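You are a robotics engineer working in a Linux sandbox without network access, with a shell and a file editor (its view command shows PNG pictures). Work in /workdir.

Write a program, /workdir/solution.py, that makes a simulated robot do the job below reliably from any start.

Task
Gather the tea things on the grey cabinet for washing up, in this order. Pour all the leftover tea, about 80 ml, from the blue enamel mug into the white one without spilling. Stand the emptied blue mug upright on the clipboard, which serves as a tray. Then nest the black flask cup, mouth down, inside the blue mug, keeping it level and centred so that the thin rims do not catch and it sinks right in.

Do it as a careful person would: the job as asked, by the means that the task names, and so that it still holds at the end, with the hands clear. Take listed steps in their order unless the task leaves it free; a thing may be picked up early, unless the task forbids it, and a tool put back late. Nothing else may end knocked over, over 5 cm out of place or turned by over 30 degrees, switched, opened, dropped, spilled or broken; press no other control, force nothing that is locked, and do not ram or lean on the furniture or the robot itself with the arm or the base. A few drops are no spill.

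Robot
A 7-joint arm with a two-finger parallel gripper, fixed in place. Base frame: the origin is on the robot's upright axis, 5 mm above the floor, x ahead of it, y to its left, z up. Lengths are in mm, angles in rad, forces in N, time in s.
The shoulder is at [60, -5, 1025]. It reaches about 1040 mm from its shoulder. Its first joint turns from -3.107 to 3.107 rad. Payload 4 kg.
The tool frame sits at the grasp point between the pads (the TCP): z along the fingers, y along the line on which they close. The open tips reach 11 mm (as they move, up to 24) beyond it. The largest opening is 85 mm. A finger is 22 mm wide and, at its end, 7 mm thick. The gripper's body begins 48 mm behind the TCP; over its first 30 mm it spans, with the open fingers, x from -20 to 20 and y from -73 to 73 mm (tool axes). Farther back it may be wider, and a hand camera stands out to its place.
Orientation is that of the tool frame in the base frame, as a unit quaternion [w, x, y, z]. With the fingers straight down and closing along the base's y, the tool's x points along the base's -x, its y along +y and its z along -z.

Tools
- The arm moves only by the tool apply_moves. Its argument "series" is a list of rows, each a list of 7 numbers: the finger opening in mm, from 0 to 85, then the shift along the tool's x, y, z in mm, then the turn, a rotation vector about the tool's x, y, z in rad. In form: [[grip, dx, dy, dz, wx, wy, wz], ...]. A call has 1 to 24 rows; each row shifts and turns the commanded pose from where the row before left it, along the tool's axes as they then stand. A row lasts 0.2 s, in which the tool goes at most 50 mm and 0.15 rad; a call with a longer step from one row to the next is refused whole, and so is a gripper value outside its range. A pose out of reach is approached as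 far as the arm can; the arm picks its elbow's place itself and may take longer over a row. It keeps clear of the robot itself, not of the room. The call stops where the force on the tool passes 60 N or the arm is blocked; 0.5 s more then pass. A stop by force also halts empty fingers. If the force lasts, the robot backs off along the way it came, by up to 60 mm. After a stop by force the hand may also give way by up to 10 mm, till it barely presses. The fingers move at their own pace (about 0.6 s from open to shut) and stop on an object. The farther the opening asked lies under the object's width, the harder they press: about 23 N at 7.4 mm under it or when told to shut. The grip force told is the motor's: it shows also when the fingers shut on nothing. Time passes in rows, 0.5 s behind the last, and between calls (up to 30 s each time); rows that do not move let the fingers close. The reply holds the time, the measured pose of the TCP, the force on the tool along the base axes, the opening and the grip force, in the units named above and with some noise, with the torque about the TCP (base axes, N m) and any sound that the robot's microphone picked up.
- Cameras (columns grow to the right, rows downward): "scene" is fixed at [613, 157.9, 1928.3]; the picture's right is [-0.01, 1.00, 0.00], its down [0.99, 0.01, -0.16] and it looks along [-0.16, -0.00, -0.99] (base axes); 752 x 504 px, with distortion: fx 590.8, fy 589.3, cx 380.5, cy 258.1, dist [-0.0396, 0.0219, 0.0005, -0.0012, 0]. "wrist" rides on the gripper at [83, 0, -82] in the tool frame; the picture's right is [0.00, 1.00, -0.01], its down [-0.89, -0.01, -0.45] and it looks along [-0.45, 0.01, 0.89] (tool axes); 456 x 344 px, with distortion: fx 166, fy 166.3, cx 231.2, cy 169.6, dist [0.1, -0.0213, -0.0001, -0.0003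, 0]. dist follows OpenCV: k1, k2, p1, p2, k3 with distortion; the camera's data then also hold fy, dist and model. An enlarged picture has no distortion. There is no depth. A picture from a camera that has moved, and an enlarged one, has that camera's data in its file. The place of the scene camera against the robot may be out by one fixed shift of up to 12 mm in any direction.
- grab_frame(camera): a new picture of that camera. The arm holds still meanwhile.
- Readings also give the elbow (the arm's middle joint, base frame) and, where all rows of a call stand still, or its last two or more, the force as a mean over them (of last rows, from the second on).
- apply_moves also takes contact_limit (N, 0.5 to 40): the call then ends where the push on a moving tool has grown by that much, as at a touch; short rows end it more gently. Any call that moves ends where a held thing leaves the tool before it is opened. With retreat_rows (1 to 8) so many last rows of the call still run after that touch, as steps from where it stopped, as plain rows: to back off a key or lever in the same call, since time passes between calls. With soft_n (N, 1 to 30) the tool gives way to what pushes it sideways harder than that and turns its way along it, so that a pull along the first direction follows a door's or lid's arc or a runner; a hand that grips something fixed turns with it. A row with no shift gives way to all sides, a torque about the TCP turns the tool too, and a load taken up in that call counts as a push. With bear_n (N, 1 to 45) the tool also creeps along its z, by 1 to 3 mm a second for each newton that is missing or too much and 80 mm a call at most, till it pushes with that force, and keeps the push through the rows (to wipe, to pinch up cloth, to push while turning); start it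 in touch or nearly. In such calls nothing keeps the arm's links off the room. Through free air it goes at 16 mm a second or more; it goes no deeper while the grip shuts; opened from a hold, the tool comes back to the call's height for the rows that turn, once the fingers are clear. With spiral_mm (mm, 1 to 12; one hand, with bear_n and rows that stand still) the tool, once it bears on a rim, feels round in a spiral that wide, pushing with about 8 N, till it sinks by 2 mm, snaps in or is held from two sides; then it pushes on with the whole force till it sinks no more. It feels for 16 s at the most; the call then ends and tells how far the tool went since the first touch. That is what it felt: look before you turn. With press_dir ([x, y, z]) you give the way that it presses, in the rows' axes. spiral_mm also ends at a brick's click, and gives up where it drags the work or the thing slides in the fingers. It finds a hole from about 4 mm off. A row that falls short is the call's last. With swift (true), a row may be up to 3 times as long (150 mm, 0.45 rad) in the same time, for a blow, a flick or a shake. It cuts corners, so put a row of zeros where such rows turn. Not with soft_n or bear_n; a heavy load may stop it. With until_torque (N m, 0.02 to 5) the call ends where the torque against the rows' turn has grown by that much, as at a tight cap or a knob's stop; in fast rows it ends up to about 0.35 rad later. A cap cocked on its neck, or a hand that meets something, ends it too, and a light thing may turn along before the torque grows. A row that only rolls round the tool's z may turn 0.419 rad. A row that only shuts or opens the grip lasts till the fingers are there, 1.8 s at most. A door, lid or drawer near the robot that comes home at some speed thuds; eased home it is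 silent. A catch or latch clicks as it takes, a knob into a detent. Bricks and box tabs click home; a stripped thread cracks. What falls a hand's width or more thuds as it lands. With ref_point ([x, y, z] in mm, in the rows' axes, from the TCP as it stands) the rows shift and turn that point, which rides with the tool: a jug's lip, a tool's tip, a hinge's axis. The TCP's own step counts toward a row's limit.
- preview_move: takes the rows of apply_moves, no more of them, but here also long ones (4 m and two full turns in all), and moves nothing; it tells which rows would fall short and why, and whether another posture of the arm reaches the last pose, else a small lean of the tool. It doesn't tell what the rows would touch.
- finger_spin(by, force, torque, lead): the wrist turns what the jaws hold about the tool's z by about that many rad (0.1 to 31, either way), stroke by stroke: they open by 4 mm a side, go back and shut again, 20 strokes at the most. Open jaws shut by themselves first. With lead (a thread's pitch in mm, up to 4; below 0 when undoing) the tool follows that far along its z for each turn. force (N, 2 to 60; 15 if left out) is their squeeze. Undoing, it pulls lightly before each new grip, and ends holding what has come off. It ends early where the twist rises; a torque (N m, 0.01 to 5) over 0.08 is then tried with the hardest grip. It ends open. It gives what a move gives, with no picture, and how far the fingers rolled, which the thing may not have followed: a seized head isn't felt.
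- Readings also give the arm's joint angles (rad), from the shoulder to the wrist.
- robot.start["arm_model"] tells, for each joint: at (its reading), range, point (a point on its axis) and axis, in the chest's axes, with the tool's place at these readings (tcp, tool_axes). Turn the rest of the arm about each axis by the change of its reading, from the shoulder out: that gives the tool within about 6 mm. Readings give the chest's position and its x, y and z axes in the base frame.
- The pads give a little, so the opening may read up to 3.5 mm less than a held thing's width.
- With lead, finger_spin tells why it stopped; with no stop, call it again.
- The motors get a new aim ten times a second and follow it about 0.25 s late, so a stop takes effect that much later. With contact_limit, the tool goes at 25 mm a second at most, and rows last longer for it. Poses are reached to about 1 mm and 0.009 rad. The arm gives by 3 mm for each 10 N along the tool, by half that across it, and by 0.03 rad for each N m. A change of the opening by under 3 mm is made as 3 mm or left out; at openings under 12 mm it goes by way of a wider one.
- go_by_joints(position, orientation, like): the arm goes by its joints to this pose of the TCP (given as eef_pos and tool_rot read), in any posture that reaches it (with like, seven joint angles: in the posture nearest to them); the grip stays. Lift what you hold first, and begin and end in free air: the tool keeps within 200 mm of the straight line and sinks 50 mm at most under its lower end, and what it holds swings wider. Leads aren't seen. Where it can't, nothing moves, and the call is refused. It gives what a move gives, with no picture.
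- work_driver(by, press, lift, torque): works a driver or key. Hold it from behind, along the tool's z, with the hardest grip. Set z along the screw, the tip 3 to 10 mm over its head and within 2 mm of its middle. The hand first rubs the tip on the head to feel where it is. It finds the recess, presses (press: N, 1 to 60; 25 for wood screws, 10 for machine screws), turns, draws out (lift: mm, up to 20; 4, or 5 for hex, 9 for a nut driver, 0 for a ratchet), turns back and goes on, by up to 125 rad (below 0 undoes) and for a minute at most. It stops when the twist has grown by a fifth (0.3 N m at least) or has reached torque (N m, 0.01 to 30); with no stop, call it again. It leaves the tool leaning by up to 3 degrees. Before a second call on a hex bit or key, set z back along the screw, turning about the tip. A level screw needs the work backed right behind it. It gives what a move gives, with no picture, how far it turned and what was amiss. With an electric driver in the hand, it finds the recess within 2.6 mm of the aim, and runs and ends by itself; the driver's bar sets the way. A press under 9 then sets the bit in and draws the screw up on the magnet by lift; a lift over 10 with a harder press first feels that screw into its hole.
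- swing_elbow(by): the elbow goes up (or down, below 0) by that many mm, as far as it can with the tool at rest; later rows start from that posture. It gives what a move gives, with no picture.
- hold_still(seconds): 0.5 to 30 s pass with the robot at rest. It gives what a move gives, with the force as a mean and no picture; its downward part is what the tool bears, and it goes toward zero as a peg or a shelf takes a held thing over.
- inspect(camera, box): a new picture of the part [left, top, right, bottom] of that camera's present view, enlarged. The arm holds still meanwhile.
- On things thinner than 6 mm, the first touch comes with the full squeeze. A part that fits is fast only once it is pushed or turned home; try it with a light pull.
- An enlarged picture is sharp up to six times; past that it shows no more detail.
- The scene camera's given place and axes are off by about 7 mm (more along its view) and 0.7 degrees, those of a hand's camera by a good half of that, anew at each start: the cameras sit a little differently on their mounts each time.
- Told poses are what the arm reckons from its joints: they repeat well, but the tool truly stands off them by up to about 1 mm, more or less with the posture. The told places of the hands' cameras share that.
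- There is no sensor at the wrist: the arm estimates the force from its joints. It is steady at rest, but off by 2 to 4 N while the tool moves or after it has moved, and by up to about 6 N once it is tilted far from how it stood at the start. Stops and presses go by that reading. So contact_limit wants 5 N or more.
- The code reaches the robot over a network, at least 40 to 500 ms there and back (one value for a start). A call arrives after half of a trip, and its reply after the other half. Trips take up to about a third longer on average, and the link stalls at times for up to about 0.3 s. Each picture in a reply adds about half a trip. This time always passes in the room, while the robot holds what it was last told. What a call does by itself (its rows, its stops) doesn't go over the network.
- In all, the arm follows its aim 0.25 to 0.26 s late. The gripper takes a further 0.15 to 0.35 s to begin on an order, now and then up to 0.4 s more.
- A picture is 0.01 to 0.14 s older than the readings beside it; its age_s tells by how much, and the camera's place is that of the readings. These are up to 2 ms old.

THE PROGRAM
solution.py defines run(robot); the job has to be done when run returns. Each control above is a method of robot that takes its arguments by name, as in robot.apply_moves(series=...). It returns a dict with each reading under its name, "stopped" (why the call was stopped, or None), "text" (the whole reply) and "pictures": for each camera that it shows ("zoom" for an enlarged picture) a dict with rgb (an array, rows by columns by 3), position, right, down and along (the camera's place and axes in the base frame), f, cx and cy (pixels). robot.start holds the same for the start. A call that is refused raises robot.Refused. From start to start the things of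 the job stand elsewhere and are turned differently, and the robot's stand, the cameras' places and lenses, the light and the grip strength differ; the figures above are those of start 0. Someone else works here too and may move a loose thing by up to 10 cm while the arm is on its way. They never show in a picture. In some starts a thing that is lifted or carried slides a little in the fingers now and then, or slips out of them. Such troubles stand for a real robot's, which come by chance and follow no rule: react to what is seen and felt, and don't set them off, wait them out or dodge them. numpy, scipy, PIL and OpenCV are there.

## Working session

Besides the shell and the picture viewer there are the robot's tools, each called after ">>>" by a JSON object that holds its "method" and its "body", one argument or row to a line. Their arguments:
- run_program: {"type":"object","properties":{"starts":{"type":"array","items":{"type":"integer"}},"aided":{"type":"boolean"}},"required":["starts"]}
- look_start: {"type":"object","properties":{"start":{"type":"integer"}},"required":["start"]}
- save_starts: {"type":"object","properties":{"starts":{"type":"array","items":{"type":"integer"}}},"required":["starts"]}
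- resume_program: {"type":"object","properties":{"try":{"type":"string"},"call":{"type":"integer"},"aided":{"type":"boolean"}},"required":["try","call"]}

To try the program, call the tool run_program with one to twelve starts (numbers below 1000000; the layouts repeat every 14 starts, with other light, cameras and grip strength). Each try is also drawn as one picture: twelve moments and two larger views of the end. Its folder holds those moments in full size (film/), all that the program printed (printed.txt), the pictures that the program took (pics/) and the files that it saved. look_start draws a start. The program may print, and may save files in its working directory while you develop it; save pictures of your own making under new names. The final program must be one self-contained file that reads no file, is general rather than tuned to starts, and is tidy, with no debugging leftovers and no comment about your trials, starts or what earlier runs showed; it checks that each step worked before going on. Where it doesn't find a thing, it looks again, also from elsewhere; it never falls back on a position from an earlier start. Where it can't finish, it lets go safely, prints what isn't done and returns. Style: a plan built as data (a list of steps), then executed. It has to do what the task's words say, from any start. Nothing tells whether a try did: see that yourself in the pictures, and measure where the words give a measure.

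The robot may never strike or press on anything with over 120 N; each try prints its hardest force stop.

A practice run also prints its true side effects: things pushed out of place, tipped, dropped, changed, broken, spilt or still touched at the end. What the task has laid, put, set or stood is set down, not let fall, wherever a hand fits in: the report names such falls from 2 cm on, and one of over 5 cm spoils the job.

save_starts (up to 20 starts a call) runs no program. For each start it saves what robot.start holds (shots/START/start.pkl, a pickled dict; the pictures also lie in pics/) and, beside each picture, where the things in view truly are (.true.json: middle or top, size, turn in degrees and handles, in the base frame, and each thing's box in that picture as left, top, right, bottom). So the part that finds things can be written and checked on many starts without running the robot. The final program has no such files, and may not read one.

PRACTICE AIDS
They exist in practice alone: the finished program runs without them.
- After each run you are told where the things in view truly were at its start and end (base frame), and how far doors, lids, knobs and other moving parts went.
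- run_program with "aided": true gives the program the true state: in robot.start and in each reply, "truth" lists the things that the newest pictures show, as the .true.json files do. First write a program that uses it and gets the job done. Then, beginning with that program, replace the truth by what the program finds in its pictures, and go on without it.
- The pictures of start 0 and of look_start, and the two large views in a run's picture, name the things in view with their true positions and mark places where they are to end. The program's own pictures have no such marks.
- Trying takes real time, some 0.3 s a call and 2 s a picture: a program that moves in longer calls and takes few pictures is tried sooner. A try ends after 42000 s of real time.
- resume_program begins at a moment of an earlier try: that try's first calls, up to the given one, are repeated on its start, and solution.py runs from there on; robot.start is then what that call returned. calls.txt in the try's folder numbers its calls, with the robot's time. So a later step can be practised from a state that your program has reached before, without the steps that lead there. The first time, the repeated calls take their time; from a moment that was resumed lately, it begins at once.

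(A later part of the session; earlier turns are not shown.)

```bash
cd /workdir && ls src dev runs && wc -l src/*.py && cat src/a_head.py src/b_vision.py
```

```text
dev:
aided.py
base.py
big.py
e1.py
e2.py
e3.py
ed.py
fit0.py
fit1.py
fit2.py
fit3.py
fit4.py
lg.py
logger.py
mk.sh
mkprobe.py
probe.py
probe_head.py
sheet.py
t1.py
t2.py
t3.py
t4.py
v.py
v1.py
v2.py
v3.py
v4.py

runs:
002_start0
003_start0
004_start7
007_start1
007_start10
007_start2
007_start3
008_start1
009_start1

src:
a_head.py
b_vision.py
c_arm.py
d_pour.py
e_scout.py
f_job.py
  119 src/a_head.py
  274 src/b_vision.py
  294 src/c_arm.py
  100 src/d_pour.py
  187 src/e_scout.py
  249 src/f_job.py
 1223 total
"""Pour the tea into the white mug, stand the blue mug on the clipboard, nest the cup in it.

Lengths are in mm, angles in rad, poses are 4 x 4 matrices in the base frame. The frame of a
mug or of the cup lies in the middle of its upper end, with z up and x toward a mug's handle.
"""
from dataclasses import dataclass
from functools import cached_property
from itertools import cycle, product
from typing import Callable

import cv2
import numpy as np
from numpy.linalg import inv, norm
from scipy.optimize import least_squares
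from scipy.spatial.transform import Rotation

DEG = np.pi / 180
UP = np.array([0.0, 0.0, 1.0])
UNSEEN = -1e4  # the pixel of a point that a camera cannot show

# Nominal shapes of the things.
RIM_RADIUS, MUG_RADIUS, MUG_HEIGHT, MUG_FLOOR = 42.0, 44.0, 80.0, 4.0
HANDLE = np.array([[50, -10], [56, -9], [62, -11], [67, -14], [71, -20], [74, -30],
                   [68, -46], [54, -58]], float)  # radius and height along the strap
CUP_RADIUS, CUP_SHOULDER, CUP_FILLET, CUP_HEIGHT = 37.7, 25.1, 9.5, 66.5
FLASK_RADIUS, FLASK_HEIGHT = 38.0, 255.0
PAPER_SIZE, BOARD_THICKNESS = np.array([210.0, 290.0]), 4.5
CABINET_SIZE, CABINET_HEIGHT = np.array([444.0, 738.0]), 900.0


class Trouble(Exception):
    """A step has not worked."""


# ---------------------------------------------------------------- geometry

def unit(v):
    return v / np.maximum(norm(v, axis=-1, keepdims=True), 1e-9)


def wrap(angle):
    return (angle + np.pi) % (2 * np.pi) - np.pi


def heading(azimuth):
    return np.stack([np.cos(azimuth), np.sin(azimuth), np.zeros_like(azimuth)], -1)


def around(count):
    return np.arange(count) * 2 * np.pi / count


def apart(a, b):
    """Level distance between points."""
    return norm((a - b)[..., :2], axis=-1)


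def shift(offset):
    offset = np.asarray(offset, float)
    pose = np.tile(np.eye(4), offset.shape[:-1] + (1, 1))
    pose[..., :3, 3] = offset
    return pose


def turn(vector):
    vector = np.asarray(vector, float)
    pose = np.tile(np.eye(4), (vector.size // 3, 1, 1))
    pose[:, :3, :3] = Rotation.from_rotvec(vector.reshape(-1, 3)).as_matrix()
    return pose.reshape(vector.shape[:-1] + (4, 4))


def yaw(angle):
    return turn(np.multiply.outer(angle, UP))


def pitch(angle):
    return turn(np.multiply.outer(angle, [0.0, 1.0, 0.0]))


def place(pose):
    return pose[..., :3, 3]


def rotation(pose):
    return Rotation.from_matrix(pose[..., :3, :3]).as_rotvec()


def bearing(pose):
    """Azimuth of the x axis, read off the y axis so that pitching does not change it."""
    return np.arctan2(-pose[..., 0, 1], pose[..., 1, 1])


def tilt(pose):
    return np.arccos(np.clip(pose[..., 2, 2], -1, 1))


def carried(pose, points):
    """Points given in the frame of a pose (or of many), in the base frame."""
    return points @ np.swapaxes(pose[..., :3, :3], -1, -2) + place(pose)[..., None, :]


def grid(centre, reach, step):
    """A level square of points; x grows along its rows."""
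    ticks = np.arange(-round(reach / step), round(reach / step) + 1) * float(step)
    x, y = np.meshgrid(ticks, ticks)
    return centre + np.stack([x, y, 0 * x], -1)


@dataclass
class Rectangle:
    pose: np.ndarray
    size: np.ndarray

    def depth(self, points):
        """How far inside the nearest edge the points lie."""
        local = (points - place(self.pose)) @ self.pose[:3, :2]
        return np.min(self.size / 2 - np.abs(local), -1)


# ---------------------------------------------------------------- pictures

class View:
    """A picture with its camera.

    `error` is the shift and turn of the camera on its mount. `blinds` are point sets whose hulls
    stand in the way; the picture holds NaN there.
    """

    def __init__(self, picture, error, blinds=()):
        self.rgb = picture["rgb"].astype(np.float32)
        self.size = np.array(self.rgb.shape[1::-1])
        self.told = shift(picture["position"])
        self.told[:3, :3] = np.column_stack([picture[k] for k in ("right", "down", "along")])
        self.focal = np.array([picture["f"], picture.get("fy", picture["f"])])
        self.centre = np.array([picture["cx"], picture["cy"]])
        self.distortion = picture.get("dist", np.zeros(5))
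        self.correct(error)
        for points in blinds:
            pixels = self.project(np.linspace(points, points[:, None], 12))
            pixels = pixels[pixels[..., 0] > UNSEEN].astype(np.int32)
            if len(pixels):
                cv2.fillConvexPoly(self.rgb, cv2.convexHull(pixels), (np.nan,) * 3)
        self.tone = np.log(cv2.GaussianBlur(self.rgb, (5, 5), 0.8) + 25)
        self.light = self.tone.mean(-1)
        self.blue = self.tone[..., 2] - self.tone[..., 0]

    def correct(self, error):
        self.pose = self.told @ shift(error[:3]) @ turn(error[3:])
        self.eye = place(self.pose)

    def project(self, points):
        x, y, z = np.moveaxis((points - self.eye) @ self.pose[:3, :3], -1, 0)
        x, y = x / np.maximum(z, 1), y / np.maximum(z, 1)
        k1, k2, p1, p2, k3 = self.distortion
        r2 = x * x + y * y
        gain = 1 + r2 * (k1 + r2 * (k2 + r2 * k3))
        bent = np.stack([x * gain + 2 * p1 * x * y + p2 * (r2 + 2 * x * x),
                         y * gain + 2 * p2 * x * y + p1 * (r2 + 2 * y * y)], -1)
        return np.where(((z > 1) & (r2 < 4))[..., None], bent * self.focal + self.centre, UNSEEN)

    def sees(self, points):
        pixels = self.project(points)
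        return np.all((pixels >= 1) & (pixels <= self.size - 2), -1)

    def scale(self, points):
        """Pixels per mm at these points."""
        return self.focal[0] / np.median(norm(points - self.eye, axis=-1))

    def at(self, image, points, outside=np.nan):
        return sample(image, self.project(points), outside)


def sample(image, pixels, outside=np.nan):
    count = pixels.size // 2
    table = np.resize(pixels.astype(np.float32), (count // 1024 + 1, 1024, 2))
    values = cv2.remap(image, table, None, cv2.INTER_LINEAR, borderValue=(outside,) * 4)
    return values.reshape(-1, *image.shape[2:])[:count].reshape(pixels.shape[:-1] + image.shape[2:])


def slopes(image):
    return [np.nan_to_num(cv2.Sobel(image, cv2.CV_32F, *order, scale=1 / 8))
            for order in ((1, 0), (0, 1))]


def edge_field(tone, faint):
    """Edge normals as doubled angles; their length is near 1 wherever an edge is clear."""
    gx, gy = slopes(tone)
    xx, yy, xy = (gx * gx).mean(-1), (gy * gy).mean(-1), (gx * gy).mean(-1)
    return np.dstack([xx - yy, 2 * xy]) / (xx + yy + faint ** 2)[..., None]


def rise_field(light, faint):
    """Edge normals toward the lighter side; their length is near 1 wherever an edge is clear."""
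    rise = np.dstack(slopes(light))
    return rise / np.sqrt((rise ** 2).sum(-1, keepdims=True) + faint ** 2)


# ---------------------------------------------------------------- round things in pictures

def ring_outline(eye, height, radius, bead, count):
    """Points and outward normals where rays from the eye graze a ring with a round section."""
    radial = heading(around(count))
    core = radial * radius + UP * height
    normals = unit(np.cross(np.cross(UP, radial), eye[..., None, :] - core))
    return core + bead * normals, normals


def rim_outline(eye, count):
    """A mug's rim in its frame: the edge from dark to white, then the outer edge and the throat."""
    edge, normals = ring_outline(eye, -1.5, RIM_RADIUS + 1, -1, count)
    rings = [(edge, -normals), ring_outline(eye, -1.5, RIM_RADIUS + 1, 1.6, count // 2),
             ring_outline(eye, -4.3, RIM_RADIUS - 2.5, 0, count // 2)]
    return [np.concatenate(parts, -2) for parts in zip(*rings)]


def cup_top_outline(eye, count):
    """The outline of the cup's closed end, in the cup's frame."""
    return ring_outline(eye, -CUP_FILLET, CUP_SHOULDER, CUP_FILLET, count)


def cup_outline(eye, count):
    """The silhouette of the cup standing mouth down, in the cup's frame."""
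    top, top_normals = cup_top_outline(eye, count)
    foot, foot_normals = ring_outline(eye, -CUP_HEIGHT, CUP_RADIUS, 0, count)
    taper = (CUP_RADIUS - CUP_SHOULDER - CUP_FILLET) / (CUP_HEIGHT - CUP_FILLET)
    toward = np.arctan2(eye[..., 1:2], eye[..., :1])
    grazing = (CUP_RADIUS - taper * (eye[..., 2] + CUP_HEIGHT)) / (apart(eye, 0) + 1e-6)
    half = np.arccos(np.clip(grazing, -1, 1))[..., None]
    near = (np.abs(wrap(around(count) - toward)) < half)[..., None]
    heights = np.tile(np.linspace(4, CUP_HEIGHT - CUP_FILLET - 4, count // 8), 2)[:, None]
    side_normals = heading(toward + half * np.repeat([-1, 1], count // 8))
    sides = side_normals * (CUP_RADIUS - taper * heights) + UP * (heights - CUP_HEIGHT)
    return (np.concatenate([np.where(near, foot, top), sides], -2),
            np.concatenate([np.where(near, foot_normals, top_normals), side_normals], -2))


def drawn(view, outline, pose, count):
    """An outline at a pose (or at many): pixels, normals, and which of these point to the light."""
    eye = np.einsum("...i,...ij->...j", view.eye - place(pose), pose[..., :3, :3])
    points, normals = outline(eye, count)
    along = unit(np.cross(eye[..., None, :] - points, normals))
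    pixels = view.project(carried(pose, points))
    tangents = unit(view.project(carried(pose, points + 0.2 * along)) - pixels)
    signed = np.arange(pixels.shape[-2]) < (count if outline is rim_outline else 0)
    return pixels, tangents[..., ::-1] * [-1, 1], signed[:, None]


def match(view, outline, poses, step):
    """How well the outline meets edges at each of many poses that lie `step` apart."""
    pixels, normals, signed = drawn(view, outline, poses, 32)
    scale = view.scale(place(poses))
    signed = signed & (scale > 1)  # from afar the edges of a rim run together
    field = np.dstack([rise_field(view.light, 0.08), edge_field(view.tone, 0.012)])
    found = sample(cv2.GaussianBlur(field, (0, 0), max(0.3, 0.35 * step * scale)), pixels, 0)
    nx, ny = np.moveaxis(normals, -1, 0)
    doubled = np.stack([nx * nx - ny * ny, 2 * nx * ny], -1)
    return np.where(signed, 2 * found[..., :2] * normals, found[..., 2:] * doubled).mean((-1, -2))


def likely_places(view, outline, places, step, count):
    """The few of many places at which an upright thing's outline meets edges best."""
    score = np.concatenate([match(view, outline, shift(part), step)
                            for part in np.array_split(places, len(places) // 10000 + 1)])
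    best = []
    for _ in range(count):
        best.append(places[score.argmax()])
        score[apart(places, best[-1]) < 45] = -1
    return best


def edges_near(view, pixels, normals, span, signed):
    """The clearest edge near each pixel along its normal, and how clear it is (0 to 1)."""
    steps = np.arange(-np.ceil(span) - 1, np.ceil(span) + 1.1, 0.5)
    colours = sample(view.rgb, pixels[:, None] + steps[:, None] * normals[:, None])
    colours = cv2.GaussianBlur(colours, (9, 1), 1.5)
    slope = np.gradient(colours, 0.5, axis=1)
    slope = np.nan_to_num(np.where(signed, slope.mean(-1), np.abs(slope).mean(-1)))
    before, here, after = slope[:, :-2], slope[:, 1:-1], slope[:, 2:]
    faint = (colours.mean(-1)[:, 1:-1] + 25) * np.where(signed, 0.07, 0.022)
    peaks = here > np.maximum(np.maximum(before, after), 0)
    clear = np.where(peaks, here / (np.abs(here) + faint), 0)
    offsets = steps[1:-1] + (after - before) / np.maximum(2 * here - before - after, 1e-3) / 4
    best = np.arange(len(pixels)), np.argmax(clear * (2 - (steps[1:-1] / steps[-1]) ** 2), 1)
    return pixels + (offsets * peaks)[best][:, None] * normals, clear[best]


def fit(view, outline, pose, spread):
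    """The pose nearby at which the outline lies on edges, and the share of it in view that does.

    `spread` tells how far the given pose may be off, along and about its own axes.
    """
    def moved(change):
        return pose @ shift((change * spread)[:3]) @ turn((change * spread)[3:])

    def misses(change):
        return ((drawn(view, outline, moved(change), 96)[0] - edges) * normals).sum(-1)

    def costs(change):
        miss = 4 * misses(change) / span
        return np.r_[clear * np.sign(miss) * np.sqrt(np.log1p(miss ** 2)), change]

    change = np.zeros(6)
    for span in np.maximum(np.array([2.5, 2, 1.5, 1, 0.8]) * view.scale(place(pose)), 1.5):
        pixels, normals, signed = drawn(view, outline, moved(change), 96)
        edges, clear = edges_near(view, pixels, normals, span, signed)
        change = least_squares(costs, change, max_nfev=12).x
    met = (np.abs(misses(change)) < 0.55 * span) & (clear > 0.35)
    shown = np.isfinite(sample(view.light, pixels))
    return moved(change), met.mean() / max(shown.mean(), 0.6)


def measure(view, outline, pose, reach, rise, tilts=(0, 0)):
    """Fit a thing that may be off a pose by `reach` sideways, `rise` in height and `tilts`."""
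    step = max(1.0, reach / 14)
    storey = step * norm(view.eye - place(pose)) / 50  # changes the outline by a step
    heights = np.arange(-int(rise / storey), int(rise / storey) + 1) * storey
    poses = pose @ shift([grid(h * UP, reach, step).reshape(-1, 3) for h in heights])
    score = match(view, outline, poses, step)
    starts = poses[np.arange(len(poses)), score.argmax(1)][np.argsort(-score.max(1))]
    if step > 1:
        return measure(view, outline, starts[0], min(14, 3 * step), rise, tilts)
    spread = np.array([3, 3, min(rise, storey), *tilts, 0])
    return max((fit(view, outline, start, spread) for start in starts[:3]), key=lambda f: f[1])


def find_handle(view, image, pose):
    """The azimuth at which a strap beside a mug stands out most in an image, and by how much."""
    azimuths = around(180)
    radial = heading(azimuths)[:, None]
    strap = place(pose) + radial * HANDLE[1:5, :1] + UP * HANDLE[1:5, 1:]
    across = [view.at(image, strap + k * np.cross(UP, radial)) for k in (-13, -3, 0, 3, 13)]
    ridge = np.nan_to_num(np.mean(across[1:4], 0) - np.fmax(across[0], across[4])).mean(-1)
    return azimuths[ridge.argmax()], ridge.max()


# ---------------------------------------------------------------- other things in pictures

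def tea_share(view, mug):
    """How much of the floor toward a tilted mug's lip has the deep orange of tea."""
    floor = grid(np.array([18, 0, MUG_FLOOR - MUG_HEIGHT]), 14, 2).reshape(-1, 3)
    blue = view.at(view.blue, carried(mug, floor))
    return np.sum(blue < -0.8) / max(np.isfinite(blue).sum(), 1)


def find_flask(views, places):
    """The foot of the tall blue flask among places, from wide pictures that show parts of it."""
    score = np.zeros(len(places))
    for view in views:
        blue = np.clip((view.blue - np.nanmedian(view.blue) - 0.4) / 0.1, -1, 1)
        toward = unit((view.eye - places) * [1, 1, 0])
        aside = np.cross(UP, toward)
        for angle in (-55 * DEG, 0, 55 * DEG):
            outward = np.cos(angle) * toward + np.sin(angle) * aside
            score -= np.nan_to_num(1 + view.at(blue, places + (FLASK_RADIUS + 6) * outward))
            for height in range(20, 200, 25):
                score += np.nan_to_num(view.at(blue, places + FLASK_RADIUS * outward + height * UP))
    return places[score.argmax()] if score.max() > 2.5 else None


def find_rectangle(views, centre, reach, sizes, bright, holding=()):
    """The level rectangle whose sides best meet edges, and the share of them that does."""
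    step = 3
    places = grid(centre, reach, step)
    field = sum(rise_field(tone.mean(-1), 0.12) if bright else edge_field(tone, 0.02)
                for tone in (view.at(view.tone, places) for view in views))
    field /= np.maximum(norm(field, axis=-1, keepdims=True), 1)
    middle, ticks = len(places) // 2, places[0, :, 0] - centre[0]
    best, best_score = None, -np.inf
    for degrees in np.arange(0, 180, 1.0):
        matrix = cv2.getRotationMatrix2D((middle, middle), degrees, 1)
        turned = cv2.warpAffine(field, matrix, field.shape[:2])
        frame = shift(centre) @ yaw(degrees * DEG)
        if bright:
            across, along = np.moveaxis(turned @ frame[:2, :2].astype(np.float32), -1, 0)
        else:
            across = turned @ heading(2 * degrees * DEG)[:2].astype(np.float32)
            across, along = np.maximum(across, 0) ** 3, np.maximum(-across, 0) ** 3
        for size in sizes:
            w, h = np.round(size / step / 2).astype(int)
            a, b = cv2.blur(across, (1, 2 * h + 1)), cv2.blur(along, (2 * w + 1, 1))
            far = np.roll(a, -w, 1) + np.roll(b, -h, 0)
            score = (np.roll(a, w, 1) + np.roll(b, h, 0) + (-far if bright else far)) / 4
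            allowed = np.abs(ticks)[:, None] < reach - size / 2
            for point in holding:
                allowed &= np.abs(ticks[:, None] - (point - centre) @ frame[:3, :2]) < size / 2 - 25
            score *= np.outer(allowed[:, 1], allowed[:, 0])
            if score.max() > best_score:
                row, column = np.unravel_index(score.argmax(), score.shape)
                best = Rectangle(frame @ shift([ticks[column], ticks[row], 0]), size)
                best_score = score.max()
    return best, best_score
```

```bash
cd /workdir && cat src/c_arm.py src/d_pour.py
```

```text
# ---------------------------------------------------------------- the arm

DOWN = np.diag([1.0, -1.0, -1.0, 1.0])  # fingers down, hand camera toward +x
OPEN, AJAR, SHUT = 85.0, 36.0, 0.0

# Joint ranges for planning: elbow up, short of the stops, the mast and the singular postures.
JOINT_LOW = np.array([-1.9, -0.1, 0.15, -2.9, 0.1, -3.0])
JOINT_HIGH = np.array([1.5, 1.5, 2.5, 2.9, 2.03, 3.0])
JOINT_EASE = np.array([0.2, 0.3, 0.2, 0.3, 0.1, 0.25])
CLEARANCE = 25.0  # a gap that counts as ample


def hand_balls(opening):
    """Balls (x, y, z, radius) in the tool frame round the fingers, hand, cameras and wrist."""
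    half = opening / 2
    finger = [[0, half + 4, 8, 13], [0, half + 8, -15, 15], [0, half + 18, -38, 18],
              [0, half / 3 + 42, -68, 22], [55, 24, -165, 32]]
    middle = [[0, 0, -90, 42], [0, 0, -140, 44], [0, 0, -195, 48], [0, 0, -250, 50],
              [0, 0, -310, 65], [88, 0, -94, 26], [58, 0, -105, 20]]
    return np.vstack([finger, np.multiply(finger, [1, -1, 1, 1]), middle])


def hand_hulls(opening):
    """Point sets in the tool frame whose hulls cover the hand as its own camera sees it."""
    half, tip = opening / 2, np.interp(opening, [0, 40, 69, 85], [25, 23, 17, 12])
    pad = [(half, tip), (half + 9, tip), (half + 12, tip - 45), (half, tip - 45)]
    link = [(half + 3, tip - 42), (half + 30, tip - 46), (half / 3 + 72, -85), (10, -85)]
    palm = [(0, -75), (40, -75), (0, -95), (40, -95)]
    return [np.array([[x, side * y, z] for y, z in part for x in (-thick, 0, thick)])
            for part, thick in ((pad, 12), (link, 14), (palm, 30)) for side in (-1, 1)]


def between(start, end, swing=None):
    """Poses along the straight way, turning about the upright by `swing`."""
    if swing is None:
        swing = wrap(bearing(end) - bearing(start))
    rest = rotation(inv(yaw(swing) @ start) @ end)
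    way = place(end) - place(start)
    count = int(max(norm(way) / 15, (abs(swing) + norm(rest)) / 0.07)) + 1
    part = np.arange(1, count + 1) / count
    poses = yaw(part * swing) @ start @ turn(part[:, None] * rest)
    poses[:, :3, 3] = place(start) + part[:, None] * way
    return poses


class Arm:
    """Moves and pictures in the base frame, and a model of the arm's posture."""

    def __init__(self, robot):
        self.robot, self.grip = robot, OPEN
        self.note(robot.start)
        model = robot.start["arm_model"]
        points = np.array(model["point"] + [model["tcp"]])
        self.links = norm(np.diff(points[[1, 3, 5, 7]], axis=0), axis=1)
        self.shoulder = np.add(robot.start["chest position"], [*points[0, :2], points[1, 2]])
        self.errors = {"scene": np.zeros(6), "wrist": np.zeros(6)}
        self.lenses = {name: View(robot.start["pictures"][name], self.errors[name])
                       for name in self.errors}
        self.mount = inv(self.pose) @ self.lenses["wrist"].told

    def note(self, reply):
        self.pose = shift(reply["eef_pos"])
        self.pose[:3, :3] = Rotation.from_quat(np.roll(reply["tool_rot"], -1)).as_matrix()
        self.width, self.angles = reply["width"], reply["joint angles"]
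        self.elbow, self.stopped = reply["elbow"], reply["stopped"]

    def posture(self, poses):
        """Joints 1, 2 and 4 to 7 with joint 3 at zero, and the places of elbow and wrist."""
        upper, fore, hand = self.links
        wrist = place(poses) - hand * poses[..., :3, 2]
        x, y, z = np.moveaxis(wrist - self.shoulder, -1, 0)
        stretch = (x * x + y * y + z * z - upper ** 2 - fore ** 2) / (2 * upper * fore)
        q1, q4 = np.arctan2(y, x), np.arccos(np.clip(stretch, -1, 1))
        q2 = (np.arctan2(np.hypot(x, y), z)
              - np.arctan2(fore * np.sin(q4), upper + fore * np.cos(q4)))
        rest = pitch(-q2 - q4) @ yaw(-q1) @ poses
        q5 = -np.arctan2(rest[..., 1, 2], rest[..., 0, 2])
        q7 = np.arctan2(rest[..., 2, 1], rest[..., 2, 0])
        elbow = self.shoulder + upper * (yaw(q1) @ pitch(q2))[..., :3, 2]
        return np.stack([q1, q2, q4, q5, tilt(rest), q7], -1), elbow, wrist

    def follow(self, poses, speed=200.0, rate=0.7, touch=None):
        """Go through the poses; with `touch` (N), stop at a contact and tell if there was one."""
        keys = np.concatenate([self.pose[None], np.reshape(poses, (-1, 4, 4))])
        steps = inv(keys[:-1]) @ keys[1:]
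        turns = rotation(steps)
        times = np.cumsum(np.r_[0, 1e-6 + np.maximum(norm(place(steps), axis=1) / speed,
                                                     norm(turns, axis=1) / rate)])
        ticks = np.linspace(0, times[-1], int(times[-1] / 0.2) + 2)
        along = np.interp(ticks, times, np.arange(len(keys)))
        index = np.minimum(along.astype(int), len(steps) - 1)
        part = (along - index)[:, None]
        aims = keys[index] @ shift(part * place(steps)[index]) @ turn(part * turns[index])
        moves = inv(aims[:-1]) @ aims[1:]
        rows = np.column_stack([np.full(len(moves), self.grip), place(moves), rotation(moves)])
        options = {"contact_limit": touch} if touch else {}
        for series in np.array_split(rows, -(-len(rows) // 24)):
            self.note(self.robot.apply_moves(series=series.tolist(), **options))
            if self.stopped:
                if touch and "force" in self.stopped:
                    return True
                raise Trouble(f"the arm {self.stopped}")
        miss = inv(self.pose) @ keys[-1]
        if norm(place(miss)) > 10 or norm(rotation(miss)) > 0.06:
            raise Trouble("the arm fell short of its aim")
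        return False

    def rise(self, height, **pace):
        return self.follow(shift(UP * height) @ self.pose, **pace)

    def fingers(self, opening):
        self.grip = opening
        self.note(self.robot.apply_moves(series=[[opening, 0, 0, 0, 0, 0, 0]]))

    def wait(self, seconds):
        self.note(self.robot.hold_still(seconds=seconds))

    def feel_in(self):
        """Bear down lightly and feel round for an opening."""
        self.note(self.robot.apply_moves(series=[[self.grip, 0, 0, 0, 0, 0, 0]] * 2, bear_n=5,
                                         spiral_mm=4, press_dir=(-self.pose[2, :3]).tolist()))

    def take_posture(self, pose):
        """Go to a pose in free air in the posture that the model assumes."""
        self.note(self.robot.go_by_joints(
            position=place(pose).tolist(),
            orientation=np.roll(Rotation.from_matrix(pose[:3, :3]).as_quat(), 1).tolist(),
            like=np.insert(self.posture(pose)[0], 2, 0).tolist()))

    def lift_elbow(self):
        """Undo the sinking of the elbow that comes with turning the tool."""
        sunk = self.posture(self.pose)[1][2] - self.elbow[2]
        if sunk > 15:
            self.note(self.robot.swing_elbow(by=float(sunk)))

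    def blinds(self, camera, load):
        """The hulls of the hand and its load, which hide a part of the hand camera's view."""
        hulls = hand_hulls(self.width) + ([carried(load.pose, load.points)] if load else [])
        return [carried(self.pose, points) for points in hulls] if camera == "wrist" else []

    def look(self, camera, load=None):
        picture = self.robot.grab_frame(camera=camera)["pictures"][camera]
        return View(picture, self.errors[camera], self.blinds(camera, load))

    def zoom(self, camera, point, radius, load=None):
        """An enlarged picture of the ball round a point, or None if that is out of view."""
        lens = self.lenses[camera]
        if camera == "wrist":
            lens.told = self.pose @ self.mount
        lens.correct(self.errors[camera])
        if not lens.sees(point):
            return None
        across = np.linalg.svd((point - lens.eye)[None])[2][1:]
        pixels = lens.project(point + radius * heading(around(12))[:, :2] @ across)
        pixels = pixels[pixels[:, 0] > UNSEEN]
        half = lens.size / 2 * np.clip(np.max(np.ptp(pixels, axis=0) / lens.size), 1 / 6, 0.95)
        middle = np.clip((pixels.min(0) + pixels.max(0)) / 2, half, lens.size - half)
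        box = np.round(np.r_[middle - half, middle + half]).astype(int).tolist()
        picture = self.robot.inspect(camera=camera, box=box)["pictures"]["zoom"]
        return View(picture, self.errors[camera], self.blinds(camera, load))


# ---------------------------------------------------------------- finding ways

def mug_points(handle):
    """Points on a mug whose handle points to that azimuth."""
    heights = np.linspace(0, -MUG_HEIGHT, 9)
    radii = np.where(heights < 0, RIM_RADIUS + 1, MUG_RADIUS)
    wall = radii[:, None, None] * heading(around(16)) + heights[:, None, None] * UP
    return np.vstack([wall.reshape(-1, 3), HANDLE[:, :1] * heading(handle) + HANDLE[:, 1:] * UP])


def cup_points():
    ring = CUP_RADIUS * heading(around(16))
    return np.vstack([ring, ring - UP * CUP_HEIGHT])


@dataclass
class Load:
    """A held thing: its pose in the tool frame, with x toward the hand camera."""
    name: str
    pose: np.ndarray
    handle: float = 0.0  # the azimuth of a mug's handle in that pose

    @cached_property
    def points(self):
        return cup_points() if self.name == "cup" else mug_points(self.handle)

    def tool(self, poses):
        """The tool poses that bring the thing to these poses."""
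        return poses @ inv(self.pose)


class Workspace:
    """Where the things stand, and ways between them."""

    def __init__(self, arm):
        self.arm = arm
        self.things = {}  # poses by name
        self.top = CABINET_HEIGHT
        self.cabinet = self.paper = self.load = None

    def posts(self, without):
        """The standing things as upright cylinders: middle of the upper end, radius."""
        for name, pose in self.things.items():
            if name in without:
                continue
            if name.endswith("mug"):
                yield place(pose), MUG_RADIUS
                yield place(pose @ shift([59, 0, -8])), 16.0
            else:
                yield place(pose), CUP_RADIUS if name == "cup" else FLASK_RADIUS + 12

    def ease(self, poses, opening, load=None, near=()):
        """Per pose: 1 with ample room for joints, hand and load, 0 with none, less if amiss.

        The load and the fingers are meant to come close to the things named in `near`.
        """
        angles, elbow, wrist = self.arm.posture(poses)
        joints = np.min(np.minimum(angles - JOINT_LOW, JOINT_HIGH - angles) / JOINT_EASE, -1)
        balls = hand_balls(opening)
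        if load:
            points = carried(load.pose, load.points)
            balls = np.vstack([balls, np.column_stack([points, np.zeros(len(points))])])
        forearm = np.stack([wrist + part * (elbow - wrist) for part in (0.25, 0.5, 0.75)], -2)
        centres = np.concatenate([carried(poses, balls[:, :3]), forearm], -2)
        radii, behind = np.r_[balls[:, 3], [52] * 3], np.r_[balls[:, 3] > 19, [True] * 3]
        across = self.cabinet.pose[:3, 0]
        across = across * np.sign(across @ place(self.cabinet.pose))
        gaps = self.cabinet.size[0] / 2 + 45 - (centres - place(self.cabinet.pose)) @ across
        held = [load.name] if load else []
        for without, counted in ((held, behind), (held + list(near), ~behind)):
            for top, radius in self.posts(without):
                out, over = apart(centres, top) - radius, centres[..., 2] - top[2]
                gap = np.where((out > 0) & (over > 0), np.hypot(out, over), np.maximum(out, over))
                gaps = np.where(counted, np.minimum(gaps, gap), gaps)
        return np.minimum(1, np.minimum(joints, np.min(gaps - radii, -1) / CLEARANCE))

    def way(self, start, end, opening, load=None):
        """The best of the straight, raised and bent ways between tool poses, and its ease."""
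        frame = load.pose if load else DOWN
        first, last = start @ frame, end @ frame
        at_start, at_end = self.ease(np.stack([start, end]), opening, load)
        leeway = max(0, 0.3 - at_start)  # to get out of a tight spot
        short = wrap(bearing(last) - bearing(first))
        aside = np.cross(UP, unit((place(last) - place(first)) * [1, 1, 0]))
        best, best_ease = None, -np.inf
        for lift, bend, swing in product((None, 0, 40, 85, 140), (0, 70, -70, 150, -150),
                                         (short, short - np.copysign(2 * np.pi, short))):
            a, b = first.copy(), last.copy()
            if lift is not None:
                a[2, 3] = b[2, 3] = max(a[2, 3], b[2, 3]) + lift
            middle = between(a, b, swing)
            bow = np.sin(np.pi * np.arange(1, len(middle) + 1) / len(middle))
            middle = shift(bend * bow[:, None] * aside) @ middle
            poses = np.concatenate([between(first, a), middle, between(b, last)])
            poses = poses @ inv(frame)
            if np.abs(np.diff(self.arm.posture(poses)[0], axis=0)).max() > 1:
                continue
            fading = np.clip(1.4 - np.arange(len(poses)) / 5, 0, 1)
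            ease = np.min(self.ease(poses, opening, load) + leeway * fading)
            if ease > max(0, min(at_start + leeway, at_end) - 0.15):
                return poses, at_end
            if ease > best_ease + 0.1:
                best, best_ease = poses, ease
        return best, best_ease

    def choose(self, options, near=(), costs=0.0):
        """Of runs of tool poses, the one that is best to reach and do: its index, the way to it."""
        arm = self.arm
        opening = arm.width if self.load else arm.grip
        ease = self.ease(options, opening, self.load, near).min(-1)
        travel = np.abs(arm.posture(options[:, 0])[0] - arm.posture(arm.pose)[0]).sum(-1)
        price = costs + 0.03 * travel
        best, best_worth = None, -np.inf
        for index in np.argsort(price - ease)[:12]:
            if ease[index] <= 0 or ease[index] - price[index] < best_worth + 0.1:
                continue
            poses, way_ease = self.way(arm.pose, options[index, 0], opening, self.load)
            worth = min(way_ease, ease[index]) - price[index]
            if way_ease > 0 and worth > best_worth:
                best, best_worth = (index, poses), worth
        if best is None:
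            raise Trouble("there is no clear way within reach")
        return best

    def go(self, options, near=(), costs=0.0, **pace):
        """Go to the beginning of the best run and return its index."""
        index, poses = self.choose(options, near, costs)
        self.arm.follow(poses, **pace)
        self.arm.lift_elbow()
        return index


# ---------------------------------------------------------------- grips and the pour

CARRY_HEIGHT = 28.0  # of a carried mug's foot over the cabinet
HOVER = 60.0  # of the tool over a thing that it looks at
PAD_HALF_WIDTH, PAD_REACH = 11.0, 16.0  # the reach beyond the TCP is that at the cup's width
CUP_BITE = 10.0
PINCH_ROLL = 4.5 * DEG  # by which a mug hangs askew when the pads pinch its flared rim
TILTS = np.arange(0, 116, 5) * DEG
BRINK = 9  # index of the last tilt at which no tea runs yet


def hover_poses(point, leans, distance=HOVER):
    """Tool poses all round a point that aim at it, each as a run of one pose."""
    return np.concatenate([shift(point) @ yaw(around(24)) @ pitch(-lean * DEG) @ DOWN
                           @ shift(-distance * UP) for lean in leans])[:, None]


def cup_grip(lean):
    """The tool in the cup's frame; the pads cover only the top of it, so that it can go deep."""
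    corner = np.array([-PAD_HALF_WIDTH, 0, PAD_REACH])  # the pads' lowest point
    behind = np.interp(lean, [0, 20 * DEG], [PAD_HALF_WIDTH, 7])
    return shift([-behind, 0, -CUP_BITE]) @ pitch(-lean) @ DOWN @ shift(-corner)


def wall_grip(side, lean):
    """The tool in the frame of a mug that is to pour toward x.

    The pads pinch the wall a quarter turn from the lip. The hand leans back, so that it stays
    high when the mug is tipped past level.
    """
    return shift([0, side * (RIM_RADIUS - 5), -11]) @ pitch(-lean) @ DOWN


def pour_poses(space, load, azimuths):
    """For each azimuth, the held mug's poses at TILTS, its lip as low over the other as fits."""
    back = np.interp(TILTS / DEG, [0, 20, 45, 60, 115], [75, 52, 19, 15, 12])
    lips = shift(np.outer(back, [-1, 0, 0])) @ pitch(TILTS) @ shift([-RIM_RADIUS, 0, 0])
    poses = (shift(place(space.things["white mug"])) @ yaw(azimuths))[:, None] @ lips
    points = carried(poses, load.points)
    margin = np.interp(TILTS / DEG, [30, 60], [12, 7])[:, None]
    floor = space.top + CARRY_HEIGHT
    for top, radius in space.posts(without=(load.name, "flask")):
        out = np.maximum(apart(points, top) - radius - margin / 2, 0)
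        floor = np.maximum(floor, top[2] + margin - 2.5 * out)
    return shift(np.max(floor - points[..., 2], -1)[..., None] * UP) @ poses


def pour_costs(space, poses):
    """Low pours that begin near the mug's place and over the cabinet cost least."""
    begin = place(poses[:, 0])
    height = poses[..., 2, 3] - poses[..., 2, 3].min(0)
    return (height[:, BRINK + 3:].max(-1) / 50 + height[:, 0] / 400
            + apart(begin, place(space.things["blue mug"])) / 2000
            + np.clip(30 - space.cabinet.depth(begin), 0, 60) / 300)


def choose_mug_grip(space):
    """The tool poses toward the blue mug for the grip that allows the best pour."""
    mug, azimuths, trials = space.things["blue mug"], around(36), []
    for side, lean in product((-1, 1), np.array([40, 30, 20]) * DEG):
        grip = wall_grip(side, lean)
        for handle in side * np.arange(-75, -226, -15) * DEG:
            load = Load("blue mug", inv(grip) @ turn([side * PINCH_ROLL, 0, 0]), handle)
            reach = shift(np.outer([60, 30, 0], UP)) @ mug @ yaw(-handle) @ grip
            lifted = shift(UP * CARRY_HEIGHT) @ reach[-1]
            pick = min(space.ease(reach, AJAR, near=["blue mug"]).min(),
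                       space.ease(lifted, AJAR, load) + 0.5)
            if pick <= 0:
                continue
            poses = pour_poses(space, load, azimuths)
            ease = np.minimum(pick, space.ease(load.tool(poses[:, ::2]), 10, load,
                                               ["white mug"]).min(-1))
            price = (pour_costs(space, poses) + 0.6 * (40 * DEG - lean)
                     + 0.04 * np.abs(wrap(azimuths - bearing(mug) + handle)))
            trials += [(ease[i], price[i], reach, lifted, load, load.tool(poses[i, 0]))
                       for i in np.flatnonzero(ease > 0)]
    best, best_worth = None, -np.inf
    for ease, price, reach, lifted, load, begin in sorted(trials, key=lambda t: t[1] - t[0])[:40]:
        if ease - price < best_worth + 0.05:
            break
        way, way_ease = space.way(lifted, begin, 10, load)
        if way_ease > 0:
            worth = min(ease, way_ease + 0.5) - price - (way[:, 2, 3].max() - begin[2, 3]) / 400
            if worth > best_worth:
                best, best_worth = (reach, load), worth
    if best is None:
        raise Trouble("no grip on the blue mug allows a pour")
    return best


def choose_cup_grip(space):
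    """The tool poses toward the cup for the most upright grip within reach."""
    leans = np.repeat([0, 8, 14, 20, 30], 24) * DEG
    grips = np.stack([cup_grip(lean) for lean in leans])
    tools = space.things["cup"] @ yaw(np.resize(around(24), len(leans))) @ grips
    reaches = shift(np.outer([45, 20, 0], UP)) @ tools[:, None]
    index, _ = space.choose(reaches, ["cup"], leans)
    return reaches[index], Load("cup", inv(grips[index]))
```

```bash
cd /workdir && cat src/e_scout.py
```

```text
# ---------------------------------------------------------------- keeping track of the things

@dataclass
class Kind:
    outline: Callable
    height: float
    opening: float  # of the fingers on their way to and from it
    widths: tuple  # that the fingers may read while they hold it
    choose_grip: Callable


MUG = Kind(rim_outline, MUG_HEIGHT, AJAR, (3.5, 18), choose_mug_grip)
KINDS = {"blue mug": MUG, "white mug": MUG,
         "cup": Kind(cup_outline, CUP_HEIGHT, OPEN, (55, 78), choose_cup_grip)}
CAMERAS = ("wrist", "scene")
SURE = 0.66  # the share of an outline that has to lie on edges
ROUGH = 40.0  # how far off a place may be while the cameras are not aligned


class Scout:
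    """Finds the things with both cameras and keeps the workspace up to date."""

    def __init__(self, space):
        self.arm, self.space = space.arm, space
        self.doubt = ROUGH  # how far a thing may seem to be from where it is noted
        self.hovered = []  # bearings of the hand in its close looks

    def sight(self, name, camera, guess):
        """An enlarged picture of a standing thing near a guess and its pose by that, or None."""
        view = self.arm.zoom(camera, guess - 15 * UP, 66 + self.doubt, self.space.load)
        if view is None:
            return None
        pose, share = measure(view, KINDS[name].outline, shift(guess), self.doubt, self.doubt)
        return (view, pose) if share > SURE else None

    def spot(self, name, camera, guess):
        """Like `sight`, but tells the mugs apart by their handles and notes the thing's pose."""
        sighting = self.sight(name, camera, guess)
        if sighting is None:
            return None
        view, pose = sighting
        known = self.space.things.get(name, np.eye(4))
        moved, handle = apart(place(pose), place(known)), bearing(known)
        if KINDS[name] is MUG and moved > 5:
            blue, white = (find_handle(view, image, pose) for image in (view.blue, view.light))
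            seen, (azimuth, contrast) = ("blue mug", blue) if blue[1] > 0.2 else ("white mug", white)
            if seen == name and contrast > 0.2:
                handle = azimuth
            elif moved > self.doubt:
                return None
        if camera == "wrist" or moved > self.doubt:
            self.space.things[name] = pose @ yaw(handle)
        return sighting

    def vacant(self, height, step, without):
        """Places over the cabinet where no other thing stands."""
        cabinet = self.space.cabinet
        places = grid(np.r_[place(cabinet.pose)[:2], self.space.top + height], 600, step)
        places = places[Rectangle(cabinet.pose, cabinet.size + [0, 400]).depth(places) > 0]
        for name, pose in self.space.things.items():
            if name not in without:
                places = places[apart(places, place(pose)) > 60]
        return places

    def find(self, name, cameras=CAMERAS):
        """Look for a thing from here: at its last place, then all over the cabinet."""
        space, kind = self.space, KINDS[name]

        def guesses():
            if name in space.things:
                yield from ((camera, place(space.things[name])) for camera in cameras)
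            places = self.vacant(kind.height, 3, [name, "flask", space.load and space.load.name])
            for camera in cameras:
                view = self.arm.look(camera, space.load)
                yield from product([camera], likely_places(view, kind.outline, places, 3, 3))

        return next(filter(None, (self.spot(name, *guess) for guess in guesses())), None)

    def see(self, name):
        """Measure a thing with the hand camera."""
        sighting = self.find(name, ["wrist"])
        if sighting is None:
            self.find(name, ["scene"])
            raise Trouble(f"the hand camera does not see the {name} standing")
        return sighting

    def visit(self, name, lean=15, distance=HOVER):
        """Measure a thing from above, with the hand turned unlike in its last looks."""
        options = hover_poses(place(self.space.things[name]), (0, 15, 25, 35), distance)
        turned = np.abs(wrap(bearing(options) - self.hovered[-3:])).min(-1, initial=1.2)
        self.space.go(options, costs=np.abs(np.pi - tilt(options[:, 0]) - lean * DEG) - turned / 3)
        self.hovered.append(bearing(self.arm.pose))
        return self.see(name)

    def find_paper(self, centre, reach, cameras=CAMERAS):
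        """Note where the clipboard's sheet lies."""
        views = [self.arm.look(camera, self.space.load) for camera in cameras]
        centre = np.r_[centre[:2], self.space.top + BOARD_THICKNESS]
        sizes = np.outer(np.linspace(0.88, 1.12, 13), PAPER_SIZE)
        paper, share = find_rectangle(views, centre, reach, sizes, bright=True)
        if share < 0.38:
            raise Trouble("the clipboard is not in view")
        self.space.paper = paper

    def find_cabinet(self, view, centre):
        space = self.space
        holding = [place(pose) for pose in (space.paper.pose, *space.things.values())]
        sizes = np.outer(np.linspace(0.96, 1.04, 7), CABINET_SIZE)
        space.cabinet, _ = find_rectangle([view], np.r_[centre[:2], space.top], 750, sizes,
                                          bright=False, holding=holding)

    def note_flask(self, views):
        foot = find_flask(views, self.vacant(0, 4, ["flask"]))
        if foot is not None:
            self.space.things["flask"] = shift(foot + FLASK_HEIGHT * UP)

    def survey(self):
        """Find everything roughly with the scene camera."""
        space, view = self.space, self.arm.look("scene")
        centre = view.eye + view.pose[:3, 2] * (space.top - view.eye[2]) / view.pose[2, 2]
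        space.things.clear()
        self.find_paper(centre, 660, ["scene"])
        self.find_cabinet(view, centre)
        for name in KINDS:
            if not self.find(name, ["scene"]):
                raise Trouble(f"the {name} is not in view")
        space.top = place(space.things["blue mug"])[2] - MUG_HEIGHT
        self.note_flask([view])
        self.find_cabinet(view, centre)

    def calibrate_hand_camera(self):
        """Find how the hand camera sits: the blue mug must stand in one place from all sides."""
        views, poses = zip(*(self.visit("blue mug", lean, distance)
                             for lean, distance in ((0, 100), (35, 60), (0, 60), (25, 170))))
        told = np.stack([view.told for view in views])
        seen = inv(np.stack([view.pose for view in views])) @ np.stack(poses)

        def misses(error):
            places = place(told @ shift(error[:3]) @ turn(error[3:]) @ seen)
            return (places - places.mean(0)).ravel()

        spread = np.repeat([4, 0.007], 3)
        error = least_squares(lambda e: np.r_[misses(e) / 0.4, e / spread], np.zeros(6)).x
        if np.abs(misses(error)).max() > 1.5:
            raise Trouble("the views of the blue mug do not agree")
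        self.arm.errors["wrist"] = error

    def align_scene_camera(self):
        """Shift the scene camera, and all that it has found, to agree with the hand camera."""
        arm, space = self.arm, self.space
        for name in ("blue mug", "white mug"):
            near = self.find(name, ["wrist"])
            far = near and self.sight(name, "scene", place(near[1]))
            if far:
                break
        else:
            raise Trouble("no mug is in view of both cameras")
        offset = place(near[1]) - place(far[1])
        arm.errors["scene"][:3] += offset @ far[0].told[:3, :3]
        for other in space.things.keys() - {"blue mug", name}:
            space.things[other] = shift(offset) @ space.things[other]
        space.cabinet.pose = shift(offset) @ space.cabinet.pose
        space.top = place(near[1])[2] - MUG_HEIGHT
        self.doubt = 14.0

    def look_round(self):
        """Measure the white mug and the flask, between which the hand has to pour."""
        views = [self.arm.look(camera) for camera in CAMERAS]
        self.note_flask(views)
        self.visit("white mug", distance=110)
        self.note_flask(views + [self.arm.look("wrist")])

    def watch_load(self):
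        """Measure how the load sits in the hand; returns the picture, or None if it is unclear."""
        arm, load = self.arm, self.space.load
        depth = 28 if load.name == "cup" else 0
        view = arm.zoom("wrist", place(arm.pose @ load.pose @ shift(-depth * UP)), 62)
        tool = view.told @ inv(arm.mount)
        pose, share = max((measure(view, KINDS[load.name].outline, tool @ load.pose @ pitch(slide),
                                   10, 10, (0.005, 0.1)) for slide in (0, -8 * DEG, 8 * DEG)),
                          key=lambda found: found[1])
        if share <= SURE:
            return None
        load.pose = inv(tool) @ pose
        return view
```

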